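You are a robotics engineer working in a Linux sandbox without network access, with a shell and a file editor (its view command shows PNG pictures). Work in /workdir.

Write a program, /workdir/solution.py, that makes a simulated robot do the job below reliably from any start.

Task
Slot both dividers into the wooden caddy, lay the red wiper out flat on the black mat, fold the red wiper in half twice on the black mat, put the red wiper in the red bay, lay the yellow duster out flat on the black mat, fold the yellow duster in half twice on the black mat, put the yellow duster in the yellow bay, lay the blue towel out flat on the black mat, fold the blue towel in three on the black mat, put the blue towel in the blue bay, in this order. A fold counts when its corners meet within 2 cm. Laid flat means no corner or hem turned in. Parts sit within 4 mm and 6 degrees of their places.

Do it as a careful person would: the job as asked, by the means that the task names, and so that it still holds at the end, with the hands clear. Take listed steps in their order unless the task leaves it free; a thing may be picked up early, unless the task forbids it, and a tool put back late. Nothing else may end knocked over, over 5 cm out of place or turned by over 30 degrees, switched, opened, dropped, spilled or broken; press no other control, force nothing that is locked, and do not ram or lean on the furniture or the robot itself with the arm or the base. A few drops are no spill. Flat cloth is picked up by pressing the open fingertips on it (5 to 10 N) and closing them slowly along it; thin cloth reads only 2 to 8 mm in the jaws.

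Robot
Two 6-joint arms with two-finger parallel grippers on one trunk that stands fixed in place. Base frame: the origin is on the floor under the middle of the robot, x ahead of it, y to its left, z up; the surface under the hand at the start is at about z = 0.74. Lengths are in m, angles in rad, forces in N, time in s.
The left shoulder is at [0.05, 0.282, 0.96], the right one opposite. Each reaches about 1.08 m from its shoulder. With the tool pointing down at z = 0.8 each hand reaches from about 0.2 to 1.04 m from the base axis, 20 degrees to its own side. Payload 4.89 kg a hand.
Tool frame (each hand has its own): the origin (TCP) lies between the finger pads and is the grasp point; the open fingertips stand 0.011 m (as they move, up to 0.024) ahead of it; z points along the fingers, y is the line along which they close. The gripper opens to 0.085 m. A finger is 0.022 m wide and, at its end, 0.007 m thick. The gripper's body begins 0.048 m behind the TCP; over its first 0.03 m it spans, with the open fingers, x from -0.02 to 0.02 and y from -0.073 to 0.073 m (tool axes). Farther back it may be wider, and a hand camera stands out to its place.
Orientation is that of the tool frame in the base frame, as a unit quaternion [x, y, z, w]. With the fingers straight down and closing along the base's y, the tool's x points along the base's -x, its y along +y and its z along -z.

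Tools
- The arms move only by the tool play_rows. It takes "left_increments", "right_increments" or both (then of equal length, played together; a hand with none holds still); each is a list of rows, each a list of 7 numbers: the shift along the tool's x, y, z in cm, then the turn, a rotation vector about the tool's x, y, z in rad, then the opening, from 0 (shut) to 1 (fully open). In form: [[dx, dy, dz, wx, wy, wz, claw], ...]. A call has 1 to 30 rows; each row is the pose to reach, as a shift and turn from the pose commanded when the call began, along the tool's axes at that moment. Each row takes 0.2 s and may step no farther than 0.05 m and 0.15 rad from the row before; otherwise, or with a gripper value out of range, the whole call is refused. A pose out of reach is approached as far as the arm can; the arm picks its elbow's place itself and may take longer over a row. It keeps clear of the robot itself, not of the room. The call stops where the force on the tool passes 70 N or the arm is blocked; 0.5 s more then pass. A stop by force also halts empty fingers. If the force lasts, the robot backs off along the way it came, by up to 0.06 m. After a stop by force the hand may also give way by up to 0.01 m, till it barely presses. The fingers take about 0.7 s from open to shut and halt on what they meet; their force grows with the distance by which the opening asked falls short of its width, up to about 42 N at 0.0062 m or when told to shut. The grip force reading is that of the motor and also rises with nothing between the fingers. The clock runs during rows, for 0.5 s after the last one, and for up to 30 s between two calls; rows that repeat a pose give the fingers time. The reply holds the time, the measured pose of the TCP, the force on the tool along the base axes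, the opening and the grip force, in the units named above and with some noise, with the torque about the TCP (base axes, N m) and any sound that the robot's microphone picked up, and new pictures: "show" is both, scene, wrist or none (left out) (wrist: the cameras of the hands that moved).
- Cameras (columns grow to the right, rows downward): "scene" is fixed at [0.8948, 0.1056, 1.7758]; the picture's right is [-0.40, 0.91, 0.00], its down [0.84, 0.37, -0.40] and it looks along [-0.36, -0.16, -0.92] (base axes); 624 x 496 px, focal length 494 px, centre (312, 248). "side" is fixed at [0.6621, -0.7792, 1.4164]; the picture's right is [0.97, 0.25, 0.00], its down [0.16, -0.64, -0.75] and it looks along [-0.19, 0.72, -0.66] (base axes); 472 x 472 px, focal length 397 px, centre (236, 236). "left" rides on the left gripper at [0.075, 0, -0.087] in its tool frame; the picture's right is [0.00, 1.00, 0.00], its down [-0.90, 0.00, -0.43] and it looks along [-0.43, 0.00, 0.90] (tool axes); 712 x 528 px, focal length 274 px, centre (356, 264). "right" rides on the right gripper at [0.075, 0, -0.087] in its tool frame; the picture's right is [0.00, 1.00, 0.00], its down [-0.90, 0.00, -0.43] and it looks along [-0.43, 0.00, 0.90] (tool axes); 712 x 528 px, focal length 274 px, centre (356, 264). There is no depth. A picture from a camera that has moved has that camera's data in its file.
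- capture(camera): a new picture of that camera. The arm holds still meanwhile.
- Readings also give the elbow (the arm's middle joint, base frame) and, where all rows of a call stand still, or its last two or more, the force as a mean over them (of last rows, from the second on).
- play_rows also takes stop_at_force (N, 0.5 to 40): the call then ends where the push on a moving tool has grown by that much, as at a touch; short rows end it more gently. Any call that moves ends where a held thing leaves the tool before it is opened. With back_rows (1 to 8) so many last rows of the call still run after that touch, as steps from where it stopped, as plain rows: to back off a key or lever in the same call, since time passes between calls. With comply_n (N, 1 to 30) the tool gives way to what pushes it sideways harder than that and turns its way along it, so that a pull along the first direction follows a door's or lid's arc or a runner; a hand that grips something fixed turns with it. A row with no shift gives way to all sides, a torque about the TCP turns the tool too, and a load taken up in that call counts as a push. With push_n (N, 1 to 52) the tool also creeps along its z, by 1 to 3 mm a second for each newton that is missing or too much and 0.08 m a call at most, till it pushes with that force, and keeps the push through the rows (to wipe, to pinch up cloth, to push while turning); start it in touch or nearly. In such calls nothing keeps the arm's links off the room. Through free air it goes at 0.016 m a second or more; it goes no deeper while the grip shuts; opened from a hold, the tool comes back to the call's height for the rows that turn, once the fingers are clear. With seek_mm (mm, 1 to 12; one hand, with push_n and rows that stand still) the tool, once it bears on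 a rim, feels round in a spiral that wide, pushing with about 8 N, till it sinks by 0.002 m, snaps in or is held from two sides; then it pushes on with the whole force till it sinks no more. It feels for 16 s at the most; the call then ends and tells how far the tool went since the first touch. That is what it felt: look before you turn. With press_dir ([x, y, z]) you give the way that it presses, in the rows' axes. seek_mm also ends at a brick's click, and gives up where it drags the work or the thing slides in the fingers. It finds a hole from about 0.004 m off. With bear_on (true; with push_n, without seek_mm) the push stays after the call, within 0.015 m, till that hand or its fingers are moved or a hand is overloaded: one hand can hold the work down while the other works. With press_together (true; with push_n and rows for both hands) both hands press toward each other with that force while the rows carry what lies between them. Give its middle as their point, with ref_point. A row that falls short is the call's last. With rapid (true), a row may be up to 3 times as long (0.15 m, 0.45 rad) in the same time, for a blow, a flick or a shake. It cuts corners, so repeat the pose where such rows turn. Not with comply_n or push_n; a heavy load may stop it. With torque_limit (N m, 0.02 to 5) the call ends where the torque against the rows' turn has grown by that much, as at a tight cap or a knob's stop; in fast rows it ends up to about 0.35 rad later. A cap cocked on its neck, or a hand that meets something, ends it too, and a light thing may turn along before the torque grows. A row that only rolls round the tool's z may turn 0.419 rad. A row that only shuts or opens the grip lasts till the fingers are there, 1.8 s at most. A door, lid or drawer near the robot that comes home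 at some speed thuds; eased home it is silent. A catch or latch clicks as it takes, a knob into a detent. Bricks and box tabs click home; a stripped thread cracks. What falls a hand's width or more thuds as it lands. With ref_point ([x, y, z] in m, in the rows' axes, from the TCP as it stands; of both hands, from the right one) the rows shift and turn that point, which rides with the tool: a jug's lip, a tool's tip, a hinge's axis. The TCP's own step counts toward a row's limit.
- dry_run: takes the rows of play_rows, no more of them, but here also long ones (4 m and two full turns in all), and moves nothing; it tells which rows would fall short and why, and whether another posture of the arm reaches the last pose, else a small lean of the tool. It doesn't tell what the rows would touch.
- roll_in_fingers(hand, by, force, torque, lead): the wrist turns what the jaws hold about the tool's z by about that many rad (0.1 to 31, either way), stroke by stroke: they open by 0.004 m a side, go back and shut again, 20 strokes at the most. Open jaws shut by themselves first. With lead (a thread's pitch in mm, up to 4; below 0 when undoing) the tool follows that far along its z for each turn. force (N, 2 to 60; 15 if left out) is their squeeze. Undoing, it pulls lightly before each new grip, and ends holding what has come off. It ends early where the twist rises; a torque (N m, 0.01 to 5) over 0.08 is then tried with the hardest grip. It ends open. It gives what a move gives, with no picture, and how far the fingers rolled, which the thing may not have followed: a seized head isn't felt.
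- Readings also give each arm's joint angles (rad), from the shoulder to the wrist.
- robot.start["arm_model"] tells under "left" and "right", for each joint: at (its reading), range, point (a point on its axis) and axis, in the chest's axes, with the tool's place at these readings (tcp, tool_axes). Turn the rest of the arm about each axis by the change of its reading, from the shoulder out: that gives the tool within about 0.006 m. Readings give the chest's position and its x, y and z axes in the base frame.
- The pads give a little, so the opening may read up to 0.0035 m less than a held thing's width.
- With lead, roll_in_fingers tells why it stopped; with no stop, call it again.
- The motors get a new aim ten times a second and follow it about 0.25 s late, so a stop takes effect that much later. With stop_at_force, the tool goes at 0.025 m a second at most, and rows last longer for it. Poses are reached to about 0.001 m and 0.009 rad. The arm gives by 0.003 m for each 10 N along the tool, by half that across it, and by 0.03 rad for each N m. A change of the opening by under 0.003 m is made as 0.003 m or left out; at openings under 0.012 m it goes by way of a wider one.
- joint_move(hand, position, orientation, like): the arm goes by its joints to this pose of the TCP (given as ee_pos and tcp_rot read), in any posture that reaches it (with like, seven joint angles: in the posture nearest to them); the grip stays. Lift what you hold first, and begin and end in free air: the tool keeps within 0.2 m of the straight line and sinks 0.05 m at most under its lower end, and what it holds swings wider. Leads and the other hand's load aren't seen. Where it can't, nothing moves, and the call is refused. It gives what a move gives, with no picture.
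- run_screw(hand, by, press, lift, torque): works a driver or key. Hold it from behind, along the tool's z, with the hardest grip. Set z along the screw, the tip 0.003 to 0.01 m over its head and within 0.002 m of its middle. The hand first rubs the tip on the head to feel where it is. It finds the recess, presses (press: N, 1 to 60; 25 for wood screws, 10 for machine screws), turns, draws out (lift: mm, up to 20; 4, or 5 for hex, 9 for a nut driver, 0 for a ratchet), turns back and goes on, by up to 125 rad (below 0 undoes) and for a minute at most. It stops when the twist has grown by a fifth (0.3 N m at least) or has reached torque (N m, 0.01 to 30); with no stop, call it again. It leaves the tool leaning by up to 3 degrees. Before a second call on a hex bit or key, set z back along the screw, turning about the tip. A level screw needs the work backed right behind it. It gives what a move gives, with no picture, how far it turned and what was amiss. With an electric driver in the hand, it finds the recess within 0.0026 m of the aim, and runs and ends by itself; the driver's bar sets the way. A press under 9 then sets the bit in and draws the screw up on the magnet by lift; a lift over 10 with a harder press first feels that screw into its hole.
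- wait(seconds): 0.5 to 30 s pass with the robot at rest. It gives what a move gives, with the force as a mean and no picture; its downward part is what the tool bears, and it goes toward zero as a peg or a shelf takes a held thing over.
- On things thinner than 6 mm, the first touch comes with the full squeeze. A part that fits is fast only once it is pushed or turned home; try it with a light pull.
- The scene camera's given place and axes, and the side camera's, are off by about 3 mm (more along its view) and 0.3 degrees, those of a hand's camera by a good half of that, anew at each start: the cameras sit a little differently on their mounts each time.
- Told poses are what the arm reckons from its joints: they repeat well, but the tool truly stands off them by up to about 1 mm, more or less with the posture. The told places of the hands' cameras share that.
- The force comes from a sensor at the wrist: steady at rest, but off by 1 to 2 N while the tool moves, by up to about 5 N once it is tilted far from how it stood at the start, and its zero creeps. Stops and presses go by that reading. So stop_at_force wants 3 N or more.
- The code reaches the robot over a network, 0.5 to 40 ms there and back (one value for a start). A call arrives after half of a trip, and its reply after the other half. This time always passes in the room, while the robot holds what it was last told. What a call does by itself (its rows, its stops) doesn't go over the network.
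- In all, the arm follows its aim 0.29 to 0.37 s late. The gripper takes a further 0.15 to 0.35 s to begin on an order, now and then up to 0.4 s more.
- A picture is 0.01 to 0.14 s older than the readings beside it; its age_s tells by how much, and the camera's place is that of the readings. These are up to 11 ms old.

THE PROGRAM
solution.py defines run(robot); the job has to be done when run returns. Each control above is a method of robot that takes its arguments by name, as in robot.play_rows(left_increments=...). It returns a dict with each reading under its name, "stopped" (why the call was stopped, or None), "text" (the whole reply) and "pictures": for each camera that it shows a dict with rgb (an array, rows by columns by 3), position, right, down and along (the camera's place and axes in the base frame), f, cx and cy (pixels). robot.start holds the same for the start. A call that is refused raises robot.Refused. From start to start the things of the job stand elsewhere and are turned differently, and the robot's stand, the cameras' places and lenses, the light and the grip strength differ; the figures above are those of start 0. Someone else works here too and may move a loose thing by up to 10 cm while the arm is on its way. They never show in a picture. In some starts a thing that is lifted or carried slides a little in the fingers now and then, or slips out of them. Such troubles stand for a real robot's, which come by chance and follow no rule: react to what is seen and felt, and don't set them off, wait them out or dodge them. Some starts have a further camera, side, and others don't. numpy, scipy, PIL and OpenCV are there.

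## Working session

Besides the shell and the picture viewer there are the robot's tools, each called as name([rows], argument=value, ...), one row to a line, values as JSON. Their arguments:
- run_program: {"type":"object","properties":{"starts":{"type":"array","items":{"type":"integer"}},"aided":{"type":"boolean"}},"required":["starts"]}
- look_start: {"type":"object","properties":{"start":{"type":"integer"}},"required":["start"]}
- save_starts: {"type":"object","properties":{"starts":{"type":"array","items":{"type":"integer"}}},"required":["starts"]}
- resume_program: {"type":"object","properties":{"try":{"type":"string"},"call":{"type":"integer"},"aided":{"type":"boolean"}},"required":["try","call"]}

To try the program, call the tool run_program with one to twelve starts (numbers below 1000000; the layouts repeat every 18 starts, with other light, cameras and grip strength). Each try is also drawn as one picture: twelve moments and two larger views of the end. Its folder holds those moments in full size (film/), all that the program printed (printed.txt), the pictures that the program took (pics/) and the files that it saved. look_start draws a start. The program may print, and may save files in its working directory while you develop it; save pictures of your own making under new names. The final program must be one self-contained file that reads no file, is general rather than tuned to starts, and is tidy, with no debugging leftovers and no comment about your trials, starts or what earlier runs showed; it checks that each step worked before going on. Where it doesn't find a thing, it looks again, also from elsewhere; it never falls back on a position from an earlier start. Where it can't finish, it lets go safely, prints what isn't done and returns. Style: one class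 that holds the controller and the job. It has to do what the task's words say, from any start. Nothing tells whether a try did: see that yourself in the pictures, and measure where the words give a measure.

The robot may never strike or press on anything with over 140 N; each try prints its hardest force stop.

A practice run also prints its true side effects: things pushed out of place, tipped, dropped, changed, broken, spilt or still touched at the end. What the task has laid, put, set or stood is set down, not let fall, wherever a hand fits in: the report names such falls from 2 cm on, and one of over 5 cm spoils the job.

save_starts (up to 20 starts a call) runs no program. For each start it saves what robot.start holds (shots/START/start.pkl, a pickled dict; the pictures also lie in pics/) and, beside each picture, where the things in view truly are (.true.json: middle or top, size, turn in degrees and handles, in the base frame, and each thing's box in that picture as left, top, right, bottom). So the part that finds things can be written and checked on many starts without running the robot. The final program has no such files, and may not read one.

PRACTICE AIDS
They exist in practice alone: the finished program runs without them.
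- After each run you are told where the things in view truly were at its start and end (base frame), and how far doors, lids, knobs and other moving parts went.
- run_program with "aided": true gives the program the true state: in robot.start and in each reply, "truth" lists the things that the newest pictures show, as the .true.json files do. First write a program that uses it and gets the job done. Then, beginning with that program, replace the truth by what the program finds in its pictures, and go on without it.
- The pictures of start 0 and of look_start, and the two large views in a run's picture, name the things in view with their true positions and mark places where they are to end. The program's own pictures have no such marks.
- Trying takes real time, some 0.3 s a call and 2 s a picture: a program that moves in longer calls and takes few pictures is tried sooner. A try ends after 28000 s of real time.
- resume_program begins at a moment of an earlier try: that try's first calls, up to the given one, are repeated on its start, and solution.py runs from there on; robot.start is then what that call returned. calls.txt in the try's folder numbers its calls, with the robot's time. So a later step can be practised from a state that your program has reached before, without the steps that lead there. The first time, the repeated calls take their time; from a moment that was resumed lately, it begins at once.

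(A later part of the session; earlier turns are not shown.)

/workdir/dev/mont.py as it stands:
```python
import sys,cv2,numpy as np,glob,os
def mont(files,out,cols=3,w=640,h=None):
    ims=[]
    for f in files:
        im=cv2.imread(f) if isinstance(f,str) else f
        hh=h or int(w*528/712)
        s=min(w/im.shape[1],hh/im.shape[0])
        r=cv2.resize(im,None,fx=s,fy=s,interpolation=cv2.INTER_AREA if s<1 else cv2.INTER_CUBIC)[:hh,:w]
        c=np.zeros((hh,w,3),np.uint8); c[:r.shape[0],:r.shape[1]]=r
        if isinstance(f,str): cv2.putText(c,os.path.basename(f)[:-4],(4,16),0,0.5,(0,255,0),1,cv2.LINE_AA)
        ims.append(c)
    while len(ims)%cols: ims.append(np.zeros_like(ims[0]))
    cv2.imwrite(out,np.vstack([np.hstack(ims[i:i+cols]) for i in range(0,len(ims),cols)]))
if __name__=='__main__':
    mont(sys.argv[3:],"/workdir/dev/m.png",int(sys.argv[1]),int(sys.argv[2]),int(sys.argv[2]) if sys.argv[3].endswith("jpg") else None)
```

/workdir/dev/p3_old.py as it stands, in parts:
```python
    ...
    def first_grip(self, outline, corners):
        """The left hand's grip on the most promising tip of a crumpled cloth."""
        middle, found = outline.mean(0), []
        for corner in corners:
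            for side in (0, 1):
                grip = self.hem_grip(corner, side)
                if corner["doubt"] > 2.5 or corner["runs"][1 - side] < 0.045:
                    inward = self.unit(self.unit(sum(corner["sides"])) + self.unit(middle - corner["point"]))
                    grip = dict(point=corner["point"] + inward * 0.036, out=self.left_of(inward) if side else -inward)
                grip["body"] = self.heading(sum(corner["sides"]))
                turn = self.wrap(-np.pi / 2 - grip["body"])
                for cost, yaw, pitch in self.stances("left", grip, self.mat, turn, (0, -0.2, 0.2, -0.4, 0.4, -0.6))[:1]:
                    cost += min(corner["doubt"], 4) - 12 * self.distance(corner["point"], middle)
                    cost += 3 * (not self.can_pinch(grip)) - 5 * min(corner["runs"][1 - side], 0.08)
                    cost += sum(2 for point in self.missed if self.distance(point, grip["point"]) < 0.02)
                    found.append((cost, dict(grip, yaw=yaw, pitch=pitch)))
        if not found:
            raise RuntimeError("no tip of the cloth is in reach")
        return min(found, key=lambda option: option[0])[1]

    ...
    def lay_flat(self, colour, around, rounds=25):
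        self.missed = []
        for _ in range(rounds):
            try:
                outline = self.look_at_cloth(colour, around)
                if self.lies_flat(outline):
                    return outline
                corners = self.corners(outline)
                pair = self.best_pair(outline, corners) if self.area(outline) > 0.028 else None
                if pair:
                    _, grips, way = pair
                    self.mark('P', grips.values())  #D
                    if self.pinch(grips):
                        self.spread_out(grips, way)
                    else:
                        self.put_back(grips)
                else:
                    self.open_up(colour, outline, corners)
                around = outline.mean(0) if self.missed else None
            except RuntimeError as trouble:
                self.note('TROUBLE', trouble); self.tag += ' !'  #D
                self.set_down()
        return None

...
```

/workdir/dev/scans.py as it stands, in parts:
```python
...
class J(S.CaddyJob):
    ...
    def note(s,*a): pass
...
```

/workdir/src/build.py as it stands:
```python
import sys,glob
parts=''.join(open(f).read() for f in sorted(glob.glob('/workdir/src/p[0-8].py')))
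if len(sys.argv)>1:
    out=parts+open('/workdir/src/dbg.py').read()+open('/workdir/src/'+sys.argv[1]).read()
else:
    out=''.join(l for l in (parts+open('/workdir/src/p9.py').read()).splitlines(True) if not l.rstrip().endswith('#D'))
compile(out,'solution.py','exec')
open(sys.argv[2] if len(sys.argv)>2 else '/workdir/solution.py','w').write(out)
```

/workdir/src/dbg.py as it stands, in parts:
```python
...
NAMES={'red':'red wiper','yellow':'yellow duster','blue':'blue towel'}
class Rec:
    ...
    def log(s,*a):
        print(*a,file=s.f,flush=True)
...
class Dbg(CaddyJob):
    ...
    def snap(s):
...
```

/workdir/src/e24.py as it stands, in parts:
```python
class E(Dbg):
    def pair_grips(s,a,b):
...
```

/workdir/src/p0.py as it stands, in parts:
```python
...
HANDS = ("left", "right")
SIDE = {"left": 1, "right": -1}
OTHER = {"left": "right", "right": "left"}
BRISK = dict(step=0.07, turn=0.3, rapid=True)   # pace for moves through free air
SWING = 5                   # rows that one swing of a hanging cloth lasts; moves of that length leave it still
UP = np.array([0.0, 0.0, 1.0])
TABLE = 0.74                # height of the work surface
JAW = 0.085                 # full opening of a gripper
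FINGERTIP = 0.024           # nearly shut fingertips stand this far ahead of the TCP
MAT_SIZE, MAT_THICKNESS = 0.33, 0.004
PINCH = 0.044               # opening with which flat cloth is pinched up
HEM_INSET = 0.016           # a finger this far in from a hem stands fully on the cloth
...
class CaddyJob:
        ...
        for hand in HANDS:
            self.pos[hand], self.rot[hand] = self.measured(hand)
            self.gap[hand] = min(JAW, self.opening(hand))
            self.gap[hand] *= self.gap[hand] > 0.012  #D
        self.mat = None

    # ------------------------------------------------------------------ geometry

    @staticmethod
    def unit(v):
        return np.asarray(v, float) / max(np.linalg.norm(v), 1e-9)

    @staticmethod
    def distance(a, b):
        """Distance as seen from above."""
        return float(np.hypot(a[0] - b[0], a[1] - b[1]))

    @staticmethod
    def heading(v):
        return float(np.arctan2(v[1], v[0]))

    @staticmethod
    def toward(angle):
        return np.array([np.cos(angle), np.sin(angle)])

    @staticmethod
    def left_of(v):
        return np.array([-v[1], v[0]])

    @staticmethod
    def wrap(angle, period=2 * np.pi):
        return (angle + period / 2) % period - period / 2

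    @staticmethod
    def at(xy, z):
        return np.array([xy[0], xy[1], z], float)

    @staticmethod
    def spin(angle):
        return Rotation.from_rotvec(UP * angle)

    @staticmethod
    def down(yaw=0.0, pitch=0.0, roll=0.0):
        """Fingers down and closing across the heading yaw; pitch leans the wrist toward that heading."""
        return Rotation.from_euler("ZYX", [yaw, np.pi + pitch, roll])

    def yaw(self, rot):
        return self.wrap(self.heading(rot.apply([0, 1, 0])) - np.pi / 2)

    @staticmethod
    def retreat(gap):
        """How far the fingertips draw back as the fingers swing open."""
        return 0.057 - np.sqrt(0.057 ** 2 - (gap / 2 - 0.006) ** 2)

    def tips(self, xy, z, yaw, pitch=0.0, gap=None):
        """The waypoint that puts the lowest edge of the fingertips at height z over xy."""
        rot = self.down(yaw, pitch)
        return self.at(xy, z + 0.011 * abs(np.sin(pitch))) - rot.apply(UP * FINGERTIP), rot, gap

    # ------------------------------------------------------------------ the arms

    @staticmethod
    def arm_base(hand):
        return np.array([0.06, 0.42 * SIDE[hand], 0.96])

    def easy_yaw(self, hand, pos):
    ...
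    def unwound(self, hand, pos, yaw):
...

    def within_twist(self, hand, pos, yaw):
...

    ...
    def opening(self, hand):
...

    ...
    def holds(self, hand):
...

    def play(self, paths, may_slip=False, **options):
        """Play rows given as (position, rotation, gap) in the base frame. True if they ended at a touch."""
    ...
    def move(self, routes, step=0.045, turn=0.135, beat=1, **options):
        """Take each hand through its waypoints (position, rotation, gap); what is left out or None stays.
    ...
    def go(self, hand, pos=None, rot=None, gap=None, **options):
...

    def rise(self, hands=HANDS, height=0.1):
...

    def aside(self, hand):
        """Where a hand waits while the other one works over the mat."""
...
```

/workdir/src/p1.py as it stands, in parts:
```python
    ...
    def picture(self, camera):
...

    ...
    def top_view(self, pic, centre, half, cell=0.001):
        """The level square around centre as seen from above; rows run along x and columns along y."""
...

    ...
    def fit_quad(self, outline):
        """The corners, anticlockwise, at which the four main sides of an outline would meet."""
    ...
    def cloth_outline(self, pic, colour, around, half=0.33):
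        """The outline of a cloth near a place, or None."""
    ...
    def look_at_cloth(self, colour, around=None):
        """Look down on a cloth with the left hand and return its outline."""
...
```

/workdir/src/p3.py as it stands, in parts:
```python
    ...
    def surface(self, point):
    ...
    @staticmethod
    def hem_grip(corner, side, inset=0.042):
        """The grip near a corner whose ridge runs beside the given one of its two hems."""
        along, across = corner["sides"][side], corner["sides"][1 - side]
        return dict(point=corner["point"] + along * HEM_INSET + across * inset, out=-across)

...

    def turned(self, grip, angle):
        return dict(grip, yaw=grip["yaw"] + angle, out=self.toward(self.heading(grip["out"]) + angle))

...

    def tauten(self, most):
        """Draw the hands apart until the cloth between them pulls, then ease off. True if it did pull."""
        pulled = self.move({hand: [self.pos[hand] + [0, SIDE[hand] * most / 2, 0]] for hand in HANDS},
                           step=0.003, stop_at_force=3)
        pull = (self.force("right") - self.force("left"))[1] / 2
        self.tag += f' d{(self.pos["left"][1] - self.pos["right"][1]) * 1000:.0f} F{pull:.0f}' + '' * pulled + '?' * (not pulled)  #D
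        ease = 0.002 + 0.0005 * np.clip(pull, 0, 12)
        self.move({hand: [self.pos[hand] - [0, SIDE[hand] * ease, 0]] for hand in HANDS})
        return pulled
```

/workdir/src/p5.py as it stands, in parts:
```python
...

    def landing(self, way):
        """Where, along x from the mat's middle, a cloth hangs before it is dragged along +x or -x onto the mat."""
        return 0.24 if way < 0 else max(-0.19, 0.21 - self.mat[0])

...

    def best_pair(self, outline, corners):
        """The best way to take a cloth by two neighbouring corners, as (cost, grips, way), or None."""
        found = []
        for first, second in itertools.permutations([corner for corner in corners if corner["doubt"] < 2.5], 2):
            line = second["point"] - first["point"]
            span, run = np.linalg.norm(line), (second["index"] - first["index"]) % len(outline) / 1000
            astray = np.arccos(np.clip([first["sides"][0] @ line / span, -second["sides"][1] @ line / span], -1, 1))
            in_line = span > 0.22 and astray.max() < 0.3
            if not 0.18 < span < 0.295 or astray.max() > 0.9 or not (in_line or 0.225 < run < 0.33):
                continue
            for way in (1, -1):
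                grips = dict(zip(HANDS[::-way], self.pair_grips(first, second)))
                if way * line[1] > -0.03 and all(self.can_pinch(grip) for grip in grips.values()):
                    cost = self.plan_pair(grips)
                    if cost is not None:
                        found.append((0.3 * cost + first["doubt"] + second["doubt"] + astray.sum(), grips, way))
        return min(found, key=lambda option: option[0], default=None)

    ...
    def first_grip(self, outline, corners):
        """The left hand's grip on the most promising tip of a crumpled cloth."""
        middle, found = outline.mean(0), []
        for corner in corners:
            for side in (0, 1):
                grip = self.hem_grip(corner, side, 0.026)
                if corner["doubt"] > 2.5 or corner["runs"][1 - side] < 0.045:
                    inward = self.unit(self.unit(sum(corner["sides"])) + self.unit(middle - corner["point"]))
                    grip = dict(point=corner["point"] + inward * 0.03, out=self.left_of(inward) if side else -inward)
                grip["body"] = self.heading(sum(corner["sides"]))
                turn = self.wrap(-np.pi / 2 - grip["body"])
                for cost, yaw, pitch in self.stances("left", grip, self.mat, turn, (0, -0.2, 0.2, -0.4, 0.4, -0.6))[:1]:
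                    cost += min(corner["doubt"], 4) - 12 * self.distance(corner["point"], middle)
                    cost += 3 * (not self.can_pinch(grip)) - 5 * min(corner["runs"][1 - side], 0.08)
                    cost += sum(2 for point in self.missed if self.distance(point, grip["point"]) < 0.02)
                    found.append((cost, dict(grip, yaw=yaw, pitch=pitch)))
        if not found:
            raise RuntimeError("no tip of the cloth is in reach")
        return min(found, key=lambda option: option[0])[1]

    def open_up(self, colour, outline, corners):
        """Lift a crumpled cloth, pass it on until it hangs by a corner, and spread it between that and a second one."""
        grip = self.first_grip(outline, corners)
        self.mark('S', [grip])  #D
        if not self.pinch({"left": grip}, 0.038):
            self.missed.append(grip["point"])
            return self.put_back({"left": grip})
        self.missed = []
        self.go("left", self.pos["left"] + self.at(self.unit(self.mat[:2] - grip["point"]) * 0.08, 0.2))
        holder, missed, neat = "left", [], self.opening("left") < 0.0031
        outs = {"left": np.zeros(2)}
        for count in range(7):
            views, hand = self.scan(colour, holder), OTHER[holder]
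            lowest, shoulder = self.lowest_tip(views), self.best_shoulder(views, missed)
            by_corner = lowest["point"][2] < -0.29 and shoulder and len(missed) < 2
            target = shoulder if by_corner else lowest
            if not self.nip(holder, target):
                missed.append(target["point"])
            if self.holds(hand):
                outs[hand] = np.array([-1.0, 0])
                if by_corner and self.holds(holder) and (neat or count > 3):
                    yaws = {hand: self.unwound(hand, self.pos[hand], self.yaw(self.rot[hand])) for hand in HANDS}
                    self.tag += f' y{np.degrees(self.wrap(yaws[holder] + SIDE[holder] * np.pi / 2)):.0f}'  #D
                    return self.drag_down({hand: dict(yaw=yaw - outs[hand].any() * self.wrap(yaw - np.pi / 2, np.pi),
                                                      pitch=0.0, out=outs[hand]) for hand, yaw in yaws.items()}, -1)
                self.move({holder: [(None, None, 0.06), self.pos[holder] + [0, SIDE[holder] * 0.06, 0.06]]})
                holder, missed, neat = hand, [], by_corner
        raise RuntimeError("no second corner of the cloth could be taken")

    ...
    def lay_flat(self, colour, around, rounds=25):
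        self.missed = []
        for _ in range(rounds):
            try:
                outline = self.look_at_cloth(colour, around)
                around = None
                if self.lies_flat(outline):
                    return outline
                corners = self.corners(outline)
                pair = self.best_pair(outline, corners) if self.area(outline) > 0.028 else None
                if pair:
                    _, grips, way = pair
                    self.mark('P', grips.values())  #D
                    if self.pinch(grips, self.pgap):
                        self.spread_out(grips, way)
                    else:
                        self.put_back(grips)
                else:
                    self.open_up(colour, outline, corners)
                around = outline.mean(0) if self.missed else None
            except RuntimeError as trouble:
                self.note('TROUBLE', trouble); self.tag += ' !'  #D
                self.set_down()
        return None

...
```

```bash
cd /workdir && python3 - <<'EOF'
import re
p='src/p3.py'; s=open(p).read()
a=s.index('    def turned(self'); 
s=s[:a]+'''    @staticmethod
    def middle(grips):
        return np.mean([grip["point"] for grip in grips.values()], axis=0)

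    def hold_at(self, hand, grip, height, gap=None):
        yaw = self.within_twist(hand, grip["point"], grip["yaw"])
        return self.tips(grip["point"], self.mat[2] + height, yaw, grip["pitch"], gap)

    def pinch(self, grips, gap=PINCH, layers=1):
        """Press the open fingertips on the cloth, close them along it and lift a little. True if all hold."""
        self.move({hand: [self.hold_at(hand, grip, height, gap)
                          for height in (0.07, self.surface(grip["point"]) - self.mat[2] + 0.001 + 0.002 * layers)]
                   for hand, grip in grips.items()})
        self.play({hand: [(self.pos[hand] + self.at(grip.get("give", (0, 0)), 0) * shut, self.rot[hand], gap * (1 - shut))
                          for shut in (0, 0, 0, 0, 0.5, 1, 1)] for hand, grip in grips.items()}, push_n=6)
        self.move({hand: [self.pos[hand] + UP * 0.02] for hand in grips}, may_slip=True)
        self.tag += ' o' + '/'.join(f'{self.opening(h) * 1000:.1f}' for h in grips)  #D
        return all(self.holds(hand) for hand in grips)

    def release(self, grips, gap=0.05):
        """Open the fingers while they press on the cloth; the outer one draws the pinched ridge flat again."""
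        self.play({hand: [(self.pos[hand], self.rot[hand], 0)] * 4 for hand in grips}, may_slip=True, push_n=5)
        self.play({hand: [(self.pos[hand] + self.at(grip["out"] * wide / 2, -self.retreat(wide)), self.rot[hand], wide)
                          for wide in np.linspace(0, gap, 7)[1:]] for hand, grip in grips.items()})
        self.rise(grips)

    def put_back(self, grips):
        """Undo a pinch where it was made."""
        self.move({hand: [self.pos[hand] - UP * 0.016] for hand in grips}, may_slip=True)
        self.release({hand: dict(grip, out=grip["out"] * ("give" in grip)) for hand, grip in grips.items()})

    def carry(self, grips, path, **options):
        """Move the hands as one through (middle, turn, height over the mat). Return the grips as they then are."""
        grips = {hand: dict(grip, point=(self.pos[hand] + self.rot[hand].apply(UP * FINGERTIP))[:2])
                 for hand, grip in grips.items()}
        routes, moved = {hand: [] for hand in grips}, {}
        for (middle, turn, height), (hand, grip) in itertools.product(path, grips.items()):
            spin = self.spin(turn).as_matrix()[:2, :2]
            moved[hand] = dict(grip, point=middle + spin @ (grip["point"] - self.middle(grips)),
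                               yaw=grip["yaw"] + turn, out=spin @ grip["out"])
            routes[hand].append(self.hold_at(hand, moved[hand], height))
        self.move(routes, **options)
        return moved

    def lift(self, grips, goal, height, abreast=np.pi / 2):
        """Lift with both hands, swinging them round each other until the left lies toward the heading abreast."""
        start, turn = self.middle(grips), self.wrap(abreast - self.heading(grips["left"]["point"] - grips["right"]["point"]))
        return self.carry(grips, [(start + (goal - start) * f, turn * f, height * f ** 0.6) for f in (1 / 3, 2 / 3, 1)])

'''+s[s.index('    def tauten'):]
open(p,'w').write(s)
p='src/p5.py'; s=open(p).read()
a=s.index('    def landing'); b=s.index('    def best_pair')
s=s[:a]+'''    def runway(self, way, along):
        """A place on the line along which a cloth is dragged onto the mat, toward +x or -x, clear of the robot."""
        return np.array([max(self.mat[0] + way * along, 0.21), self.mat[1] + 0.008])

    def drag_down(self, grips, way):
        """Drag the cloth that hangs between both hands down onto the mat, and let go."""
        self.carry(grips, [(self.runway(way, -0.23), 0, height) for height in (0.29, 0.25)], beat=SWING)
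        path = ((-0.14, 0.21), (0.08, 0.028), (0.11, 0.009), (0.11, 0.004))
        self.carry(grips, [(self.runway(way, along), 0, height) for along, height in path], step=0.035)
        self.release(grips)

    def spread_out(self, grips, way):
        grips = self.lift(grips, self.runway(way, -0.23), 0.28)
        self.tauten(max(0.28 - self.distance(*self.pos.values()), 0.02))
        self.drag_down(grips, way)

'''+s[b:]
s=s.replace('''                grips = dict(zip(HANDS[::-way], self.pair_grips(first, second)))
''','''                grips = {hand: dict(grip, give=-grip["out"] * PINCH / 2)
                         for hand, grip in zip(HANDS[::-way], (self.hem_grip(first, 1), self.hem_grip(second, 0)))}
''').replace('self.pinch(grips, self.pgap)','self.pinch(grips)').replace('self.hem_grip(corner, side, 0.026)','self.hem_grip(corner, side)')
s=s.replace('''        holder, missed, neat = "left", [], self.opening("left") < 0.0031
        outs = {"left": np.zeros(2)}
        for count in range(7):''','''        holder, missed, outs = "left", [], {"left": np.zeros(2)}
        for _ in range(6):''').replace(' and (neat or count > 3):',':').replace('holder, missed, neat = hand, [], by_corner','holder, missed = hand, []')
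open(p,'w').write(s)
p='src/p3.py'; s=open(p).read().replace('def hem_grip(corner, side, inset=0.042)','def hem_grip(corner, side, inset=0.028)'); open(p,'w').write(s)
p='src/p0.py'; s=open(p).read().replace('PINCH = 0.044 ','PINCH = 0.04  '); open(p,'w').write(s)
EOF
cat > src/p6.py <<'EOF'
    # ------------------------------------------------------------------ folding and stowing
    # A fold is made by pinching up its crease with both hands and laying the hanging flaps down together.

    def facing(self, quad, heading):
        """A quad's corners, anticlockwise, such that its first side is the one that faces that heading."""
        outward = [self.unit(quad[i] + quad[(i + 1) % 4] - 2 * quad.mean(0)) @ self.toward(heading) for i in range(4)]
        return np.roll(quad, -int(np.argmax(outward)), 0)

    def crease_grips(self, quad, share, inset):
        """Grips for both hands on the line that lies a share of the way in from a quad's first side."""
        ends = [quad[i] + share * (quad[3 - i] - quad[i]) for i in (0, 1)]
        out = -self.left_of(self.unit(ends[1] - ends[0]))
        right, left = sorted(ends, key=lambda end: end[1])
        line = self.unit(left - right)
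        pitch = float(np.clip((0.16 - self.distance(left, right) + 2 * inset) * 4.2, 0, 0.42))
        grips = {}
        for hand, end in zip(HANDS, (left, right)):
            point = end - SIDE[hand] * line * inset
            grips[hand] = dict(point=point, out=out, pitch=pitch, yaw=self.unwound(hand, point, self.heading(SIDE[hand] * line)))
        return grips

    def let_go(self, grips, gap=0.03):
        """Open toward the crease, so that it falls forward and the layers behind it stay put."""
        self.play({hand: [(self.pos[hand] + self.at(grip["out"] * wide / 2, 0), self.rot[hand], wide)
                          for wide in np.linspace(0, gap, 5)[1:]] for hand, grip in grips.items()})
        self.rise(grips)

    def fold_in_half(self, quad, layers, lay):
        """Fold a quad's first side onto the opposite one; the crease ends up facing the heading lay."""
        grips = self.crease_grips(quad, 0.5, 0.03 if layers == 1 else 0.024)
        drop = (self.distance(quad[0], quad[3]) + self.distance(quad[1], quad[2])) / 4
        if not self.pinch(grips, self.fgap, layers):
            self.put_back(grips)
            return False
        way = self.toward(lay)
        end = self.mat[:2] + way * (drop / 2 - 0.015)
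        grips = self.lift(grips, end - way * 0.19, drop + 0.03, lay % np.pi + np.pi / 2 - np.pi * (lay % np.pi > np.pi / 2))
        self.snap()  #D
        path = ((0.19, drop - 0.005), (0.13, drop - 0.025), (0.08, 0.07), (0.03, 0.028), (0, 0.006 + 0.004 * layers))
        grips = self.carry(grips, [(end - way * back, 0, height) for back, height in path], step=0.025)
        self.let_go({hand: dict(grip, out=way) for hand, grip in grips.items()})
        return True

    def stow_packet(self, quad, bay):
        """Take a twice folded cloth by its crease, the quad's first side, and draw it over the rim into its bay."""
        length = self.distance(quad[0], quad[3])
        grips = self.crease_grips(quad, self.sin / length, 0.026)
        if not self.pinch(grips, self.sgap, 4):
            self.put_back(grips)
            return False
        rim = bay[:2] + [0.09, 0]
        self.carry(grips, [(quad.mean(0), 0, length), (quad.mean(0), 0, length + 0.07)])
        grips = self.carry(grips, [(rim + [0.03, 0], self.wrap(np.pi - self.heading(grips["left"]["out"])), height)
                                   for height in (length + 0.07, length + 0.015)], beat=SWING)
        self.snap()  #D
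        path = ((0.03, length - 0.005), (0.1, 0.06), (0.13, 0.03), (0.14, 0.016))
        grips = self.carry(grips, [(rim - [past, 0], 0, height) for past, height in path], step=0.025)
        self.let_go(grips, 0.022)
        return True

EOF
cat > src/e25.py <<'EOF'
class E(Dbg):
    fgap=0.04; sin=0.008; sgap=0.04
    def see(s,tag,where=None,hand='left'):
        w=s.mat if where is None else where
        s.move({hand:[(s.at(w[:2]+[0.01,0],TABLE+0.15),s.down(0,0.2),JAW)],OTHER[hand]:[s.aside(OTHER[hand])]},**BRISK)
        pic=s.picture(hand); c=s.at(w,s.mat[2]+0.004); s.view=s.top_view(pic,c,0.165,0.0005),c[:2]-0.165,pic
        t=s.robot.T[NAMES[s.colour]]; T=np.array(t['own_corners']); D=np.linalg.norm(T[:,None]-T[None],axis=2)
        im=np.ascontiguousarray(s.view[0][...,::-1]*255).astype(np.uint8)
        for i,p in enumerate(T):
            q=tuple(int(x) for x in ((p[:2]-s.view[1])*2000)[::-1]); cv2.circle(im,q,2,(255,255,0),-1)
        d=np.sort(D[np.triu_indices(4,1)])*1000; txt=f"{tag}{s.tag} {d[0]:.0f},{d[1]:.0f},{d[5]:.0f} h{(t['top_z']-0.744)*1000:.0f}"; s.tag=''
        s.note('RES',txt); cv2.putText(im,txt,(5,30),0,0.9,(0,255,255),2,cv2.LINE_AA); cv2.imwrite(f'f{s.robot.n:03d}.jpg',im)
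        if where is None: return s.fit_quad(s.cloth_outline(pic,s.colour,s.mat))
def run(robot):
    r=Rec(robot); s=E(r); s.picture('left'); s.picture('scene'); s.mat=np.array(r.T['black mat']['top'])
    s.colour=colour=max(NAMES,key=lambda c:r.T[NAMES[c]]['lies_open'] if NAMES[c] in r.T else 0)
    try:
        q=s.fit_quad(s.look_at_cloth(colour))
        s.fold_in_half(s.facing(q,np.pi),1,1.25*np.pi); q=s.see('f1')
        s.fold_in_half(s.facing(q,0.75*np.pi),2,np.pi); q=s.see('f2')
        bay=s.mat+[0.15,-0.28,0.002]
        s.stow_packet(s.facing(q,np.pi),bay); s.see('bay',bay,'right')
    except Exception: r.log(traceback.format_exc())
EOF
python3 src/build.py e25.py
```

```text
(no output)
```

resume_program(try="024_start7", call=34, aided=true)

```text
start 7: the program ran to its end; ended at 146 s after 33 calls; force stops 0; side effects: wp duster is still touched; picture: runs/025_start7/film.png
truly, at the start (base frame, m): long divider middle [0.693, -0.311, 0.772], turned -100.0 degrees; short divider middle [0.654, -0.304, 0.772], turned -100.0 degrees; red wiper middle [0.625, -0.038, 0.756], its own corners [[0.586, 0.06, 0.76], [0.564, -0.022, 0.741], [0.666, -0.074, 0.741], [0.629, 0.037, 0.743]], 24% lying open; black mat top [0.362, -0.025, 0.744], turned -90.0 degrees; red bay top [0.322, -0.305, 0.746], turned -90.0 degrees; yellow duster middle [0.802, -0.02, 0.753], its own corners [[0.811, 0.097, 0.741], [0.782, 0.007, 0.74], [0.746, -0.125, 0.741], [0.829, 0.009, 0.778]], 23% lying open; yellow bay top [0.512, -0.305, 0.746], turned -90.0 degrees; blue towel middle [0.586, 0.245, 0.757], its own corners [[0.622, 0.317, 0.741], [0.583, 0.241, 0.741], [0.557, 0.151, 0.741], [0.473, 0.203, 0.741]], 27% lying open; blue bay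 top [0.417, -0.46, 0.746], turned -90.0 degrees; divider rest middle [0.673, -0.307, 0.752], turned -100.0 degrees; wooden caddy middle [0.417, -0.375, 0.762], turned -90.0 degrees
truly, at the end (base frame, m): long divider middle [0.693, -0.311, 0.772], turned -100.0 degrees; short divider middle [0.654, -0.304, 0.772], turned -100.0 degrees; red wiper middle [0.624, -0.037, 0.755], its own corners [[0.564, 0.052, 0.741], [0.564, -0.022, 0.741], [0.666, -0.074, 0.741], [0.629, 0.037, 0.742]], 26% lying open; black mat top [0.362, -0.025, 0.744], turned -90.0 degrees; red bay top [0.314, -0.302, 0.746], turned -89.0 degrees; yellow duster middle [0.503, -0.31, 0.755], its own corners [[0.566, -0.437, 0.747], [0.57, -0.423, 0.747], [0.552, -0.216, 0.796], [0.558, -0.227, 0.78]], 42% lying open; yellow bay top [0.504, -0.298, 0.746], turned -89.0 degrees; blue towel middle [0.586, 0.245, 0.757], its own corners [[0.622, 0.317, 0.741], [0.583, 0.241, 0.741], [0.557, 0.151, 0.741], [0.473, 0.203, 0.741]], 27% lying open; blue bay top [0.412, -0.455, 0.746], turned -89.0 degrees; wooden caddy middle [0.41, -0.37, 0.762], turned -89.0 degrees; divider rest middle [0.673, -0.307, 0.752], turned -100.0 degrees; short stitching lock middle [0.572, -0.69, 0.748], turned -96.0 degrees; long stitching lock middle [0.572, -0.74, 0.748], turned -90.0 degrees; long stitching lock middle [0.702, -0.69, 0.748], turned -87.0 degrees; medium stitching lock middle [0.572, -0.79, 0.748], turned -84.0 degrees; medium stitching lock middle [0.702, -0.74, 0.748], turned -93.0 degrees
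```

```bash
cd /workdir && cat > dev/all.py <<'EOF'
import sys,glob,re
sys.path.insert(0,'/workdir/dev')
from mont import mont
# all.py run cols width kinds [lo hi]
lo,hi=(int(sys.argv[5]),int(sys.argv[6])) if len(sys.argv)>6 else (0,99999)
N=lambda f:int(re.search(r'(\d+)[a-z]?\.jpg',f).group(1))
fs=[f for r in sorted(glob.glob('/workdir/runs/'+sys.argv[1]),key=lambda r:int(r.split('start')[1])) for f in sorted(glob.glob(r+'/['+sys.argv[4]+'][0-9]*.jpg'),key=N) if lo<=N(f)<=hi]
mont(fs,'/workdir/dev/m.png',int(sys.argv[2]),int(sys.argv[3]),int(sys.argv[3]))
EOF
cut -c1-190 runs/025_start7/log.txt; python3 dev/all.py '025*' 4 450 vhf
```

```text
#1 62.2 capture{'camera': 'left'}
#2 62.2 capture{'camera': 'scene'}
#3 63.3  | L [0.3624,-0.0252,1.0701] F[0.0,-0.3,-0.3] o85.2 | R [0.3916,-0.4051,1.0135] F[-0.4,0.1,-0.2] o85.2
#4 63.3 capture{'camera': 'left'}
  * truth yellow 0.95 0.75 [[0.499, -0.131, 0.745], [0.248, -0.148, 0.745], [0.221, 0.098, 0.745], [0.469, 0.116, 0.746]]
  * SEE yellow  A621 95%
#5 67.3  | L [0.3443,0.0809,0.7714] F[0.7,1.4,-0.2] o40.4 | R [0.3705,-0.1082,0.7719] F[-0.4,-1.6,0.8] o40.4
#6 75.0 {'push_n': 6} | L [0.3438,0.0806,0.7686] F[-2.8,3.0,14.1] o2.0 | R [0.371,-0.1086,0.7687] F[-1.2,-3.5,10.2] o2.4
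#7 76.0  | L [0.3433,0.0813,0.7867] F[-0.5,1.7,-0.6] o2.0 | R [0.3702,-0.1085,0.7861] F[0.2,-1.8,-0.4] o2.4
#8 78.1  | L [0.395,0.1421,0.9216] F[-1.1,0.9,-1.2] o2.0 | R [0.5318,0.0086,0.9231] F[0.2,-1.3,0.8] o2.4
#9 78.1 capture{'camera': 'scene'}
#10 81.5  | L [0.2603,0.0078,0.7793] F[0.2,-0.2,-0.1] o2.0 | R [0.3978,-0.1249,0.7783] F[0.2,0.4,-0.2] o2.4
#11 83.0  | L [0.2499,-0.003,0.7791] F[0.1,-0.1,-0.3] o30.4 | R [0.3871,-0.1353,0.7781] F[0.6,-0.1,-0.4] o30.0
#12 84.2  | L [0.2498,-0.0029,0.8402] F[0.1,0.0,0.1] o30.4 | R [0.3864,-0.1358,0.8402] F[-0.3,0.1,-0.7] o30.0
#13 86.5 {'rapid': True} | L [0.3737,-0.0259,0.8903] F[0.1,0.0,-1.0] o85.2 | R [0.391,-0.4051,1.013] F[-0.1,0.0,-0.3] o85.2
#14 86.5 capture{'camera': 'left'}
  * RES f1 o2.0/2.4 12,16,265 h24
#15 91.7  | L [0.3989,0.0078,0.7745] F[4.0,12.5,-6.2] o40.0 | R [0.3287,-0.0584,0.7795] F[-3.8,-11.9,5.6] o40.0
#16 103.4 {'push_n': 6} | L [0.3984,0.0063,0.7717] F[8.1,12.4,1.1] o0.4 | R [0.3284,-0.057,0.7757] F[-6.9,-11.6,0.7] o1.2
#17 105.1  | L [0.3983,0.0056,0.7906] F[7.6,13.0,-1.6] o0.4 | R [0.3285,-0.0565,0.7945] F[-7.2,-12.3,-0.5] o0.0
#18 106.0  | L [0.3982,0.0061,0.7749] F[7.2,10.9,-1.2] o0.4 | R [0.3282,-0.0569,0.7787] F[-6.2,-10.7,0.9] o0.0
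#19 107.6 {'push_n': 5} | L [0.3984,0.0059,0.7738] F[6.9,11.6,0.2] o0.4 | R [0.3277,-0.057,0.7778] F[-6.3,-11.6,0.0] o0.0
#20 110.1  | L [0.3985,0.0059,0.7711] F[7.3,11.9,-1.5] o49.6 | R [0.3286,-0.0573,0.7748] F[-7.1,-11.9,0.1] o49.6
#21 111.2  | L [0.3974,0.0037,0.8385] F[8.5,16.6,-4.8] o49.6 | R [0.3288,-0.0543,0.8418] F[-8.8,-16.5,1.9] o49.6
#22 113.8 {'rapid': True} | L [0.3683,-0.0326,0.8871] F[0.4,-0.7,-1.0] o85.2 | R [0.4043,-0.3891,1.0287] F[0.0,-0.1,-0.1] o85.2
#23 113.8 capture{'camera': 'left'}
  * RES f2 o0.4/0.0 13,17,260 h23
#24 120.7  | L [0.2601,0.005,0.8076] F[0.3,-0.3,0.7] o40.0 | R [0.382,-0.1322,0.8075] F[0.0,0.1,0.3] o40.0
#25 121.9  | L [0.26,0.0045,0.7769] F[0.0,-0.3,0.4] o40.0 | R [0.3815,-0.1328,0.7766] F[-0.2,0.4,0.5] o40.0
#26 133.6 {'push_n': 6} | L [0.2599,0.0046,0.7693] F[-0.4,-0.1,5.4] o2.0 | R [0.3813,-0.1319,0.7693] F[-0.5,0.6,2.0] o1.6
#27 134.6  | L [0.2599,0.0047,0.7877] F[0.4,-0.7,-0.4] o2.0 | R [0.3812,-0.1322,0.7873] F[-0.7,0.3,0.6] o1.6
#28 136.3  | L [0.306,0.0393,0.9644] F[0.3,-0.6,-0.8] o2.0 | R [0.4273,-0.0969,0.9638] F[-0.5,0.6,-0.2] o1.6
#29 140.0  | L [0.6342,-0.2143,0.9098] F[-0.2,-4.9,0.4] o2.4 | R [0.6337,-0.393,0.9104] F[0.0,5.4,-0.2] o1.6
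#30 140.0 capture{'camera': 'scene'}
#31 142.8  | L [0.4704,-0.219,0.8089] F[10.3,-2.4,43.0] o2.4 | R [0.4627,-0.397,0.785] F[0.7,4.7,1.4] o1.6
#32 144.5  | L [0.4568,-0.2194,0.8039] F[5.7,-3.6,35.6] o29.6 | R [0.4506,-0.3973,0.7847] F[-0.5,0.9,0.3] o21.6
#33 145.7  | L [0.4528,-0.2149,0.8211] F[-0.1,-0.4,-0.3] o19.6 | R [0.4501,-0.3972,0.8403] F[-0.1,0.6,0.1] o21.6 STOP stopped in row 2 (left hand): the held thing left the tool; the commande
Traceback (most recent call last):
  File "solution.py", line 869, in run
    s.stow_packet(s.facing(q,np.pi),bay); s.see('bay',bay,'right')
    ~~~~~~~~~~~~~^^^^^^^^^^^^^^^^^^^^^^^
  File "solution.py", line 761, in stow_packet
    self.let_go(grips, 0.022)
    ~~~~~~~~~~~^^^^^^^^^^^^^^
  File "solution.py", line 729, in let_go
    self.rise(grips)
    ~~~~~~~~~^^^^^^^
  File "solution.py", line 202, in rise
    self.move({hand: [self.at(self.pos[hand], max(self.pos[hand][2], TABLE + height))] for hand in hands})
    ~~~~~~~~~^^^^^^^^^^^^^^^^^^^^^^^^^^^^^^^^^^^^^^^^^^^^^^^^^^^^^^^^^^^^^^^^^^^^^^^^^^^^^^^^^^^^^^^^^^^^^
  File "solution.py", line 196, in move
    return self.play(paths, **options)
           ~~~~~~~~~^^^^^^^^^^^^^^^^^^
  File "solution.py", line 170, in play
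    raise RuntimeError(stopped or "a pose is out of reach")
RuntimeError: stopped in row 2 (left hand): the held thing left the tool; the commanded pose is now the measured one
```

View /workdir/dev/m.png

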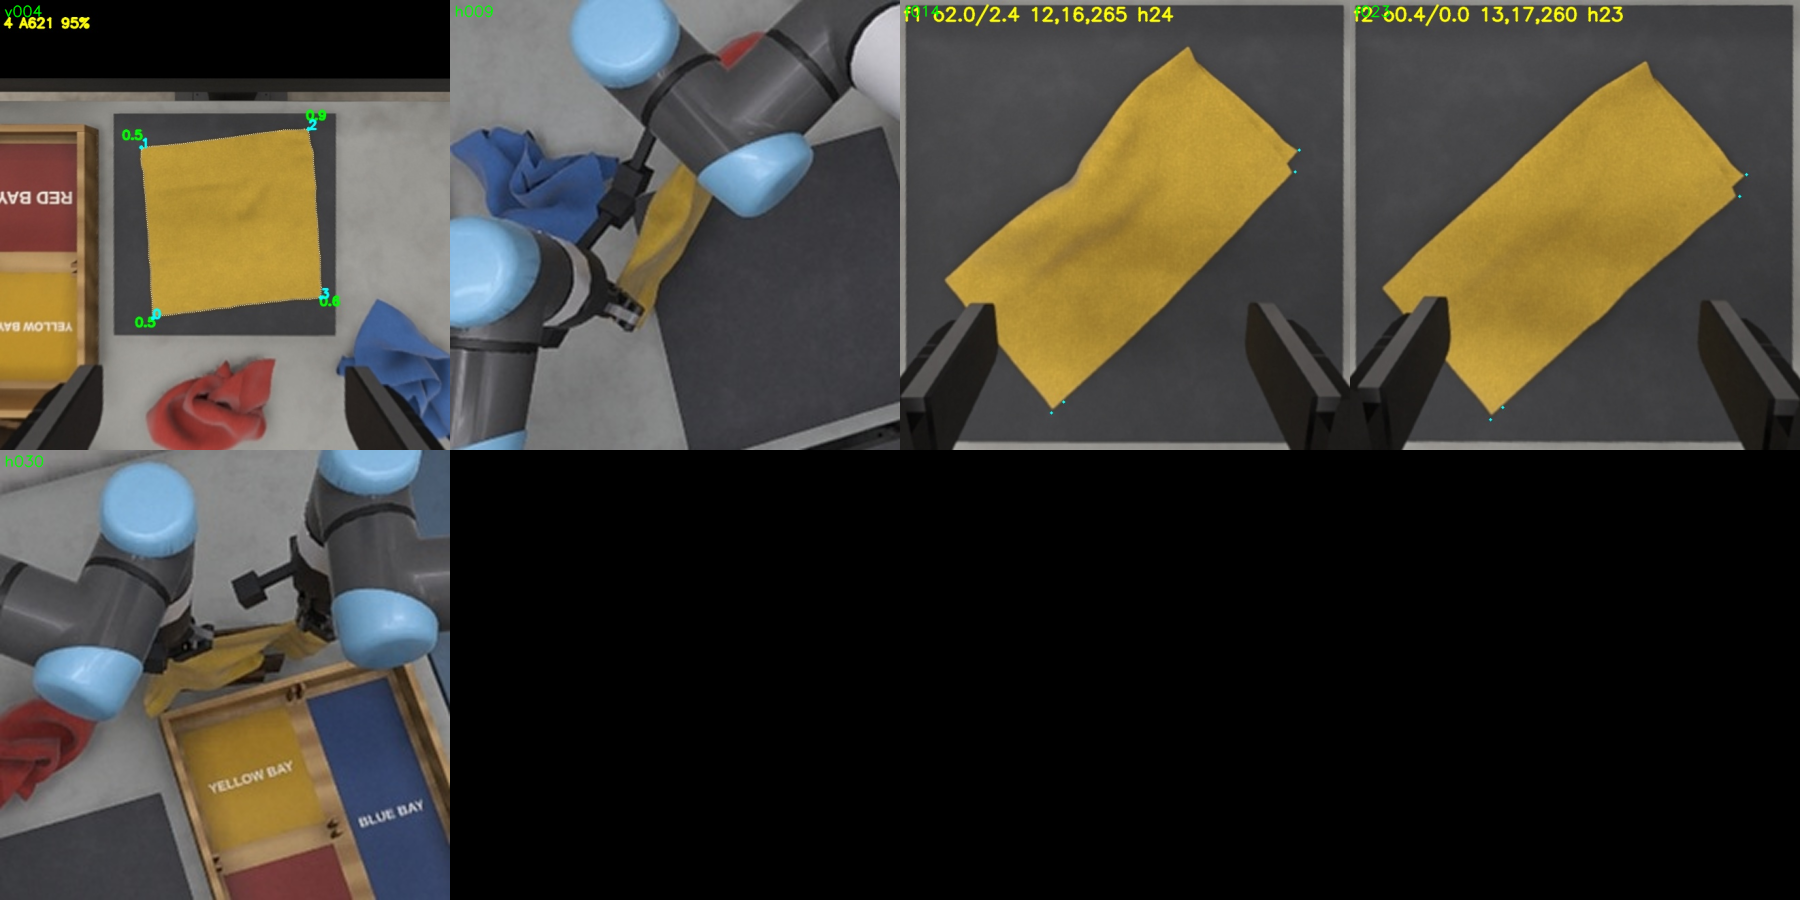

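```bash
cd /workdir && python3 - <<'EOF'
p='src/p6.py'; s=open(p).read()
s=s.replace('pitch=pitch, yaw=self.unwound(hand, point, self.heading(SIDE[hand] * line)))','pitch=-pitch, yaw=self.unwound(hand, point, self.heading(-SIDE[hand] * line)))')
open(p,'w').write(s)
p='src/p3.py'; s=open(p).read()
s=s.replace('''        self.play({hand: [(self.pos[hand] + self.at(grip.get("give", (0, 0)), 0) * shut, self.rot[hand], gap * (1 - shut))
                          for shut in (0, 0, 0, 0, 0.5, 1, 1)] for hand, grip in grips.items()}, push_n=6)''','''        self.play({hand: [(self.pos[hand] + self.at(grip.get("give", grip["out"] * 0.001), 0) * shut, self.rot[hand], gap * (1 - shut))
                          for shut in (0, 0, 0, 0, 0.5, 1, 1)] for hand, grip in grips.items()}, push_n=6)''')
open(p,'w').write(s)
p='src/e25.py'; s=open(p).read()
s=s.replace("s.fold_in_half(","assert s.fold_in_half(").replace("s.at(w[:2]+[0.01,0],TABLE+0.15),s.down(0,0.2)","s.at(w[:2]+[0.045,0],TABLE+0.17),s.down(0,0.15)")
open(p,'w').write(s)
EOF
python3 src/build.py e25.py
```

```text
(no output)
```

resume_program(try="024_start7", call=34, aided=true)

```text
start 7: the program ran to its end; ended at 143 s after 35 calls; force stops 0; side effects: none; picture: runs/026_start7/film.png
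truly, at the start (base frame, m): long divider middle [0.693, -0.311, 0.772], turned -100.0 degrees; short divider middle [0.654, -0.304, 0.772], turned -100.0 degrees; red wiper middle [0.625, -0.038, 0.756], its own corners [[0.586, 0.06, 0.76], [0.564, -0.022, 0.741], [0.666, -0.074, 0.741], [0.629, 0.037, 0.743]], 24% lying open; black mat top [0.362, -0.025, 0.744], turned -90.0 degrees; red bay top [0.322, -0.305, 0.746], turned -90.0 degrees; yellow duster middle [0.802, -0.02, 0.753], its own corners [[0.811, 0.097, 0.741], [0.782, 0.007, 0.74], [0.746, -0.125, 0.741], [0.829, 0.009, 0.778]], 23% lying open; yellow bay top [0.512, -0.305, 0.746], turned -90.0 degrees; blue towel middle [0.586, 0.245, 0.757], its own corners [[0.622, 0.317, 0.741], [0.583, 0.241, 0.741], [0.557, 0.151, 0.741], [0.473, 0.203, 0.741]], 27% lying open; blue bay top [0.417, -0.46, 0.746], turned -90.0 degrees; divider rest middle [0.673, -0.307, 0.752], turned -100.0 degrees; wooden caddy middle [0.417, -0.375, 0.762], turned -90.0 degrees
truly, at the end (base frame, m): long divider middle [0.693, -0.311, 0.772], turned -100.0 degrees; short divider middle [0.654, -0.304, 0.772], turned -100.0 degrees; red wiper middle [0.624, -0.037, 0.755], its own corners [[0.564, 0.052, 0.741], [0.564, -0.022, 0.741], [0.666, -0.074, 0.741], [0.629, 0.037, 0.742]], 26% lying open; black mat top [0.362, -0.025, 0.744], turned -90.0 degrees; red bay top [0.322, -0.305, 0.746], turned -90.0 degrees; yellow duster middle [0.496, -0.304, 0.752], its own corners [[0.56, -0.243, 0.747], [0.54, -0.243, 0.749], [0.564, -0.246, 0.747], [0.538, -0.234, 0.747]], 26% lying open; yellow bay top [0.512, -0.305, 0.746], turned -90.0 degrees; blue towel middle [0.586, 0.245, 0.757], its own corners [[0.622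, 0.317, 0.741], [0.583, 0.241, 0.741], [0.557, 0.151, 0.741], [0.473, 0.203, 0.741]], 27% lying open; blue bay top [0.417, -0.46, 0.746], turned -90.0 degrees; divider rest middle [0.673, -0.307, 0.752], turned -100.0 degrees; wooden caddy middle [0.417, -0.375, 0.762], turned -90.0 degrees; red scrap tray middle [0.577, 0.415, 0.756], turned -90.0 degrees; blue impeller middle [0.527, 0.54, 0.758], turned -78.0 degrees; cracked impeller middle [0.637, 0.54, 0.758], turned -90.0 degrees; short stitching lock middle [0.572, -0.69, 0.748], turned -96.0 degrees; long stitching lock middle [0.702, -0.69, 0.748], turned -87.0 degrees
```

```bash
cd /workdir && cut -c1-170 runs/026_start7/log.txt | grep -v capture; python3 dev/all.py '026*' 3 500 hf
```

```text
#3 63.3  | L [0.3625,-0.0245,1.07] F[0.5,-0.2,-0.2] o85.2 | R [0.3916,-0.4048,1.0135] F[-0.5,0.5,-0.4] o85.2
  * truth yellow 0.95 0.75 [[0.499, -0.131, 0.745], [0.248, -0.148, 0.745], [0.221, 0.098, 0.745], [0.469, 0.116, 0.746]]
  * SEE yellow  A621 95%
#5 67.2  | L [0.3447,0.0811,0.7709] F[0.5,-0.7,0.1] o40.4 | R [0.3705,-0.1086,0.7717] F[-0.4,0.3,0.6] o40.4
#6 79.0 {'push_n': 6} | L [0.3435,0.0802,0.7687] F[-0.3,-0.1,2.5] o2.0 | R [0.37,-0.1083,0.7688] F[-0.4,0.5,4.2] o2.0
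#7 79.9  | L [0.3433,0.0805,0.7871] F[-0.4,-0.5,-0.6] o2.0 | R [0.3698,-0.1087,0.7871] F[0.0,-0.1,-0.6] o2.0
#8 82.0  | L [0.3946,0.1434,0.9226] F[-0.5,-0.2,0.0] o2.0 | R [0.5305,0.0091,0.9228] F[-0.2,0.4,-0.1] o2.0
#10 85.5  | L [0.26,0.0086,0.779] F[0.6,-0.2,0.4] o2.0 | R [0.3967,-0.1252,0.778] F[0.6,0.3,0.6] o2.0
#11 87.0  | L [0.2495,-0.0019,0.779] F[0.4,0.0,0.1] o30.4 | R [0.3859,-0.1354,0.7781] F[0.5,-0.1,0.4] o30.0
#12 88.1  | L [0.2498,-0.0019,0.8408] F[-0.5,0.0,-0.3] o30.4 | R [0.386,-0.1363,0.84] F[-0.1,-0.1,-0.7] o30.0
#13 90.5 {'rapid': True} | L [0.4074,-0.0246,0.9099] F[-0.5,-0.4,-1.5] o85.2 | R [0.3903,-0.4053,1.0132] F[0.0,0.3,-0.1] o85.2
  * RES f1 o2.0/2.0 13,20,267 h24
#15 96.0  | L [0.3962,0.0119,0.7754] F[0.8,-1.6,-0.9] o40.4 | R [0.332,-0.0563,0.7756] F[-0.2,1.3,-0.6] o40.4
#16 104.0 {'push_n': 6} | L [0.3942,0.0103,0.7709] F[-0.7,-0.2,8.1] o3.2 | R [0.3334,-0.0538,0.771] F[0.9,1.9,4.6] o2.8
#17 104.9  | L [0.3938,0.0105,0.7879] F[0.4,-0.9,-1.1] o2.8 | R [0.3331,-0.0541,0.7879] F[-0.1,1.1,-0.9] o2.0
#18 106.9  | L [0.5031,0.0193,0.9296] F[0.3,-1.9,-0.3] o2.8 | R [0.5013,-0.0702,0.9304] F[-0.6,0.8,-0.7] o2.0
#20 110.3  | L [0.3129,0.0191,0.7848] F[1.0,-1.5,0.4] o2.8 | R [0.3126,-0.0697,0.7851] F[-0.1,1.7,0.0] o2.0
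#21 111.8  | L [0.2973,0.0196,0.7849] F[0.8,-1.3,-0.2] o30.0 | R [0.2975,-0.069,0.7847] F[-0.4,1.3,0.0] o30.0
#22 113.0  | L [0.2968,0.0195,0.8406] F[0.4,-1.1,-0.4] o30.0 | R [0.2967,-0.0696,0.8407] F[0.0,1.1,-0.8] o30.0
#23 115.2 {'rapid': True} | L [0.4078,-0.0249,0.9102] F[-0.5,0.2,-1.0] o85.2 | R [0.3906,-0.406,1.0135] F[-0.7,0.1,0.1] o85.2
  * RES f2 o2.8/2.0 5,14,39 h26
#25 119.8  | L [0.3012,0.0229,0.7804] F[0.5,-1.2,0.9] o40.0 | R [0.3021,-0.0731,0.7793] F[-0.4,1.1,0.0] o40.0
#26 128.1 {'push_n': 6} | L [0.3003,0.0195,0.7722] F[1.6,-1.7,6.8] o3.2 | R [0.3019,-0.0698,0.7717] F[-1.4,0.9,6.3] o3.2
#27 129.1  | L [0.3001,0.0195,0.7893] F[0.7,-1.8,-0.2] o3.2 | R [0.301,-0.0701,0.7886] F[-0.5,1.5,-0.8] o2.8
#28 130.8  | L [0.358,0.016,0.9726] F[0.5,-1.8,-0.5] o3.2 | R [0.3577,-0.0748,0.9722] F[-0.5,1.8,0.0] o2.8
#29 134.5  | L [0.633,-0.26,0.9166] F[0.6,-2.0,0.4] o3.2 | R [0.6313,-0.3504,0.9177] F[-0.8,1.5,0.2] o2.8
#31 137.3  | L [0.4623,-0.2597,0.7868] F[1.3,-2.2,0.4] o3.2 | R [0.4619,-0.3497,0.7866] F[0.0,2.1,0.5] o2.8
#32 138.9  | L [0.4514,-0.2596,0.786] F[1.1,-1.2,0.4] o22.4 | R [0.4514,-0.35,0.7864] F[-0.7,1.0,-0.2] o21.6
#33 140.0  | L [0.4512,-0.2598,0.8394] F[0.4,-1.5,-0.1] o22.4 | R [0.45,-0.3498,0.8399] F[-0.5,1.4,-0.1] o21.6
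#34 142.8 {'rapid': True} | L [0.3923,0.3548,1.0139] F[0.3,-0.5,-0.2] o85.2 | R [0.5565,-0.3055,0.9103] F[-0.3,-0.2,0.7] o84.8
  * RES bay o3.2/2.8 5,9,29 h29
```

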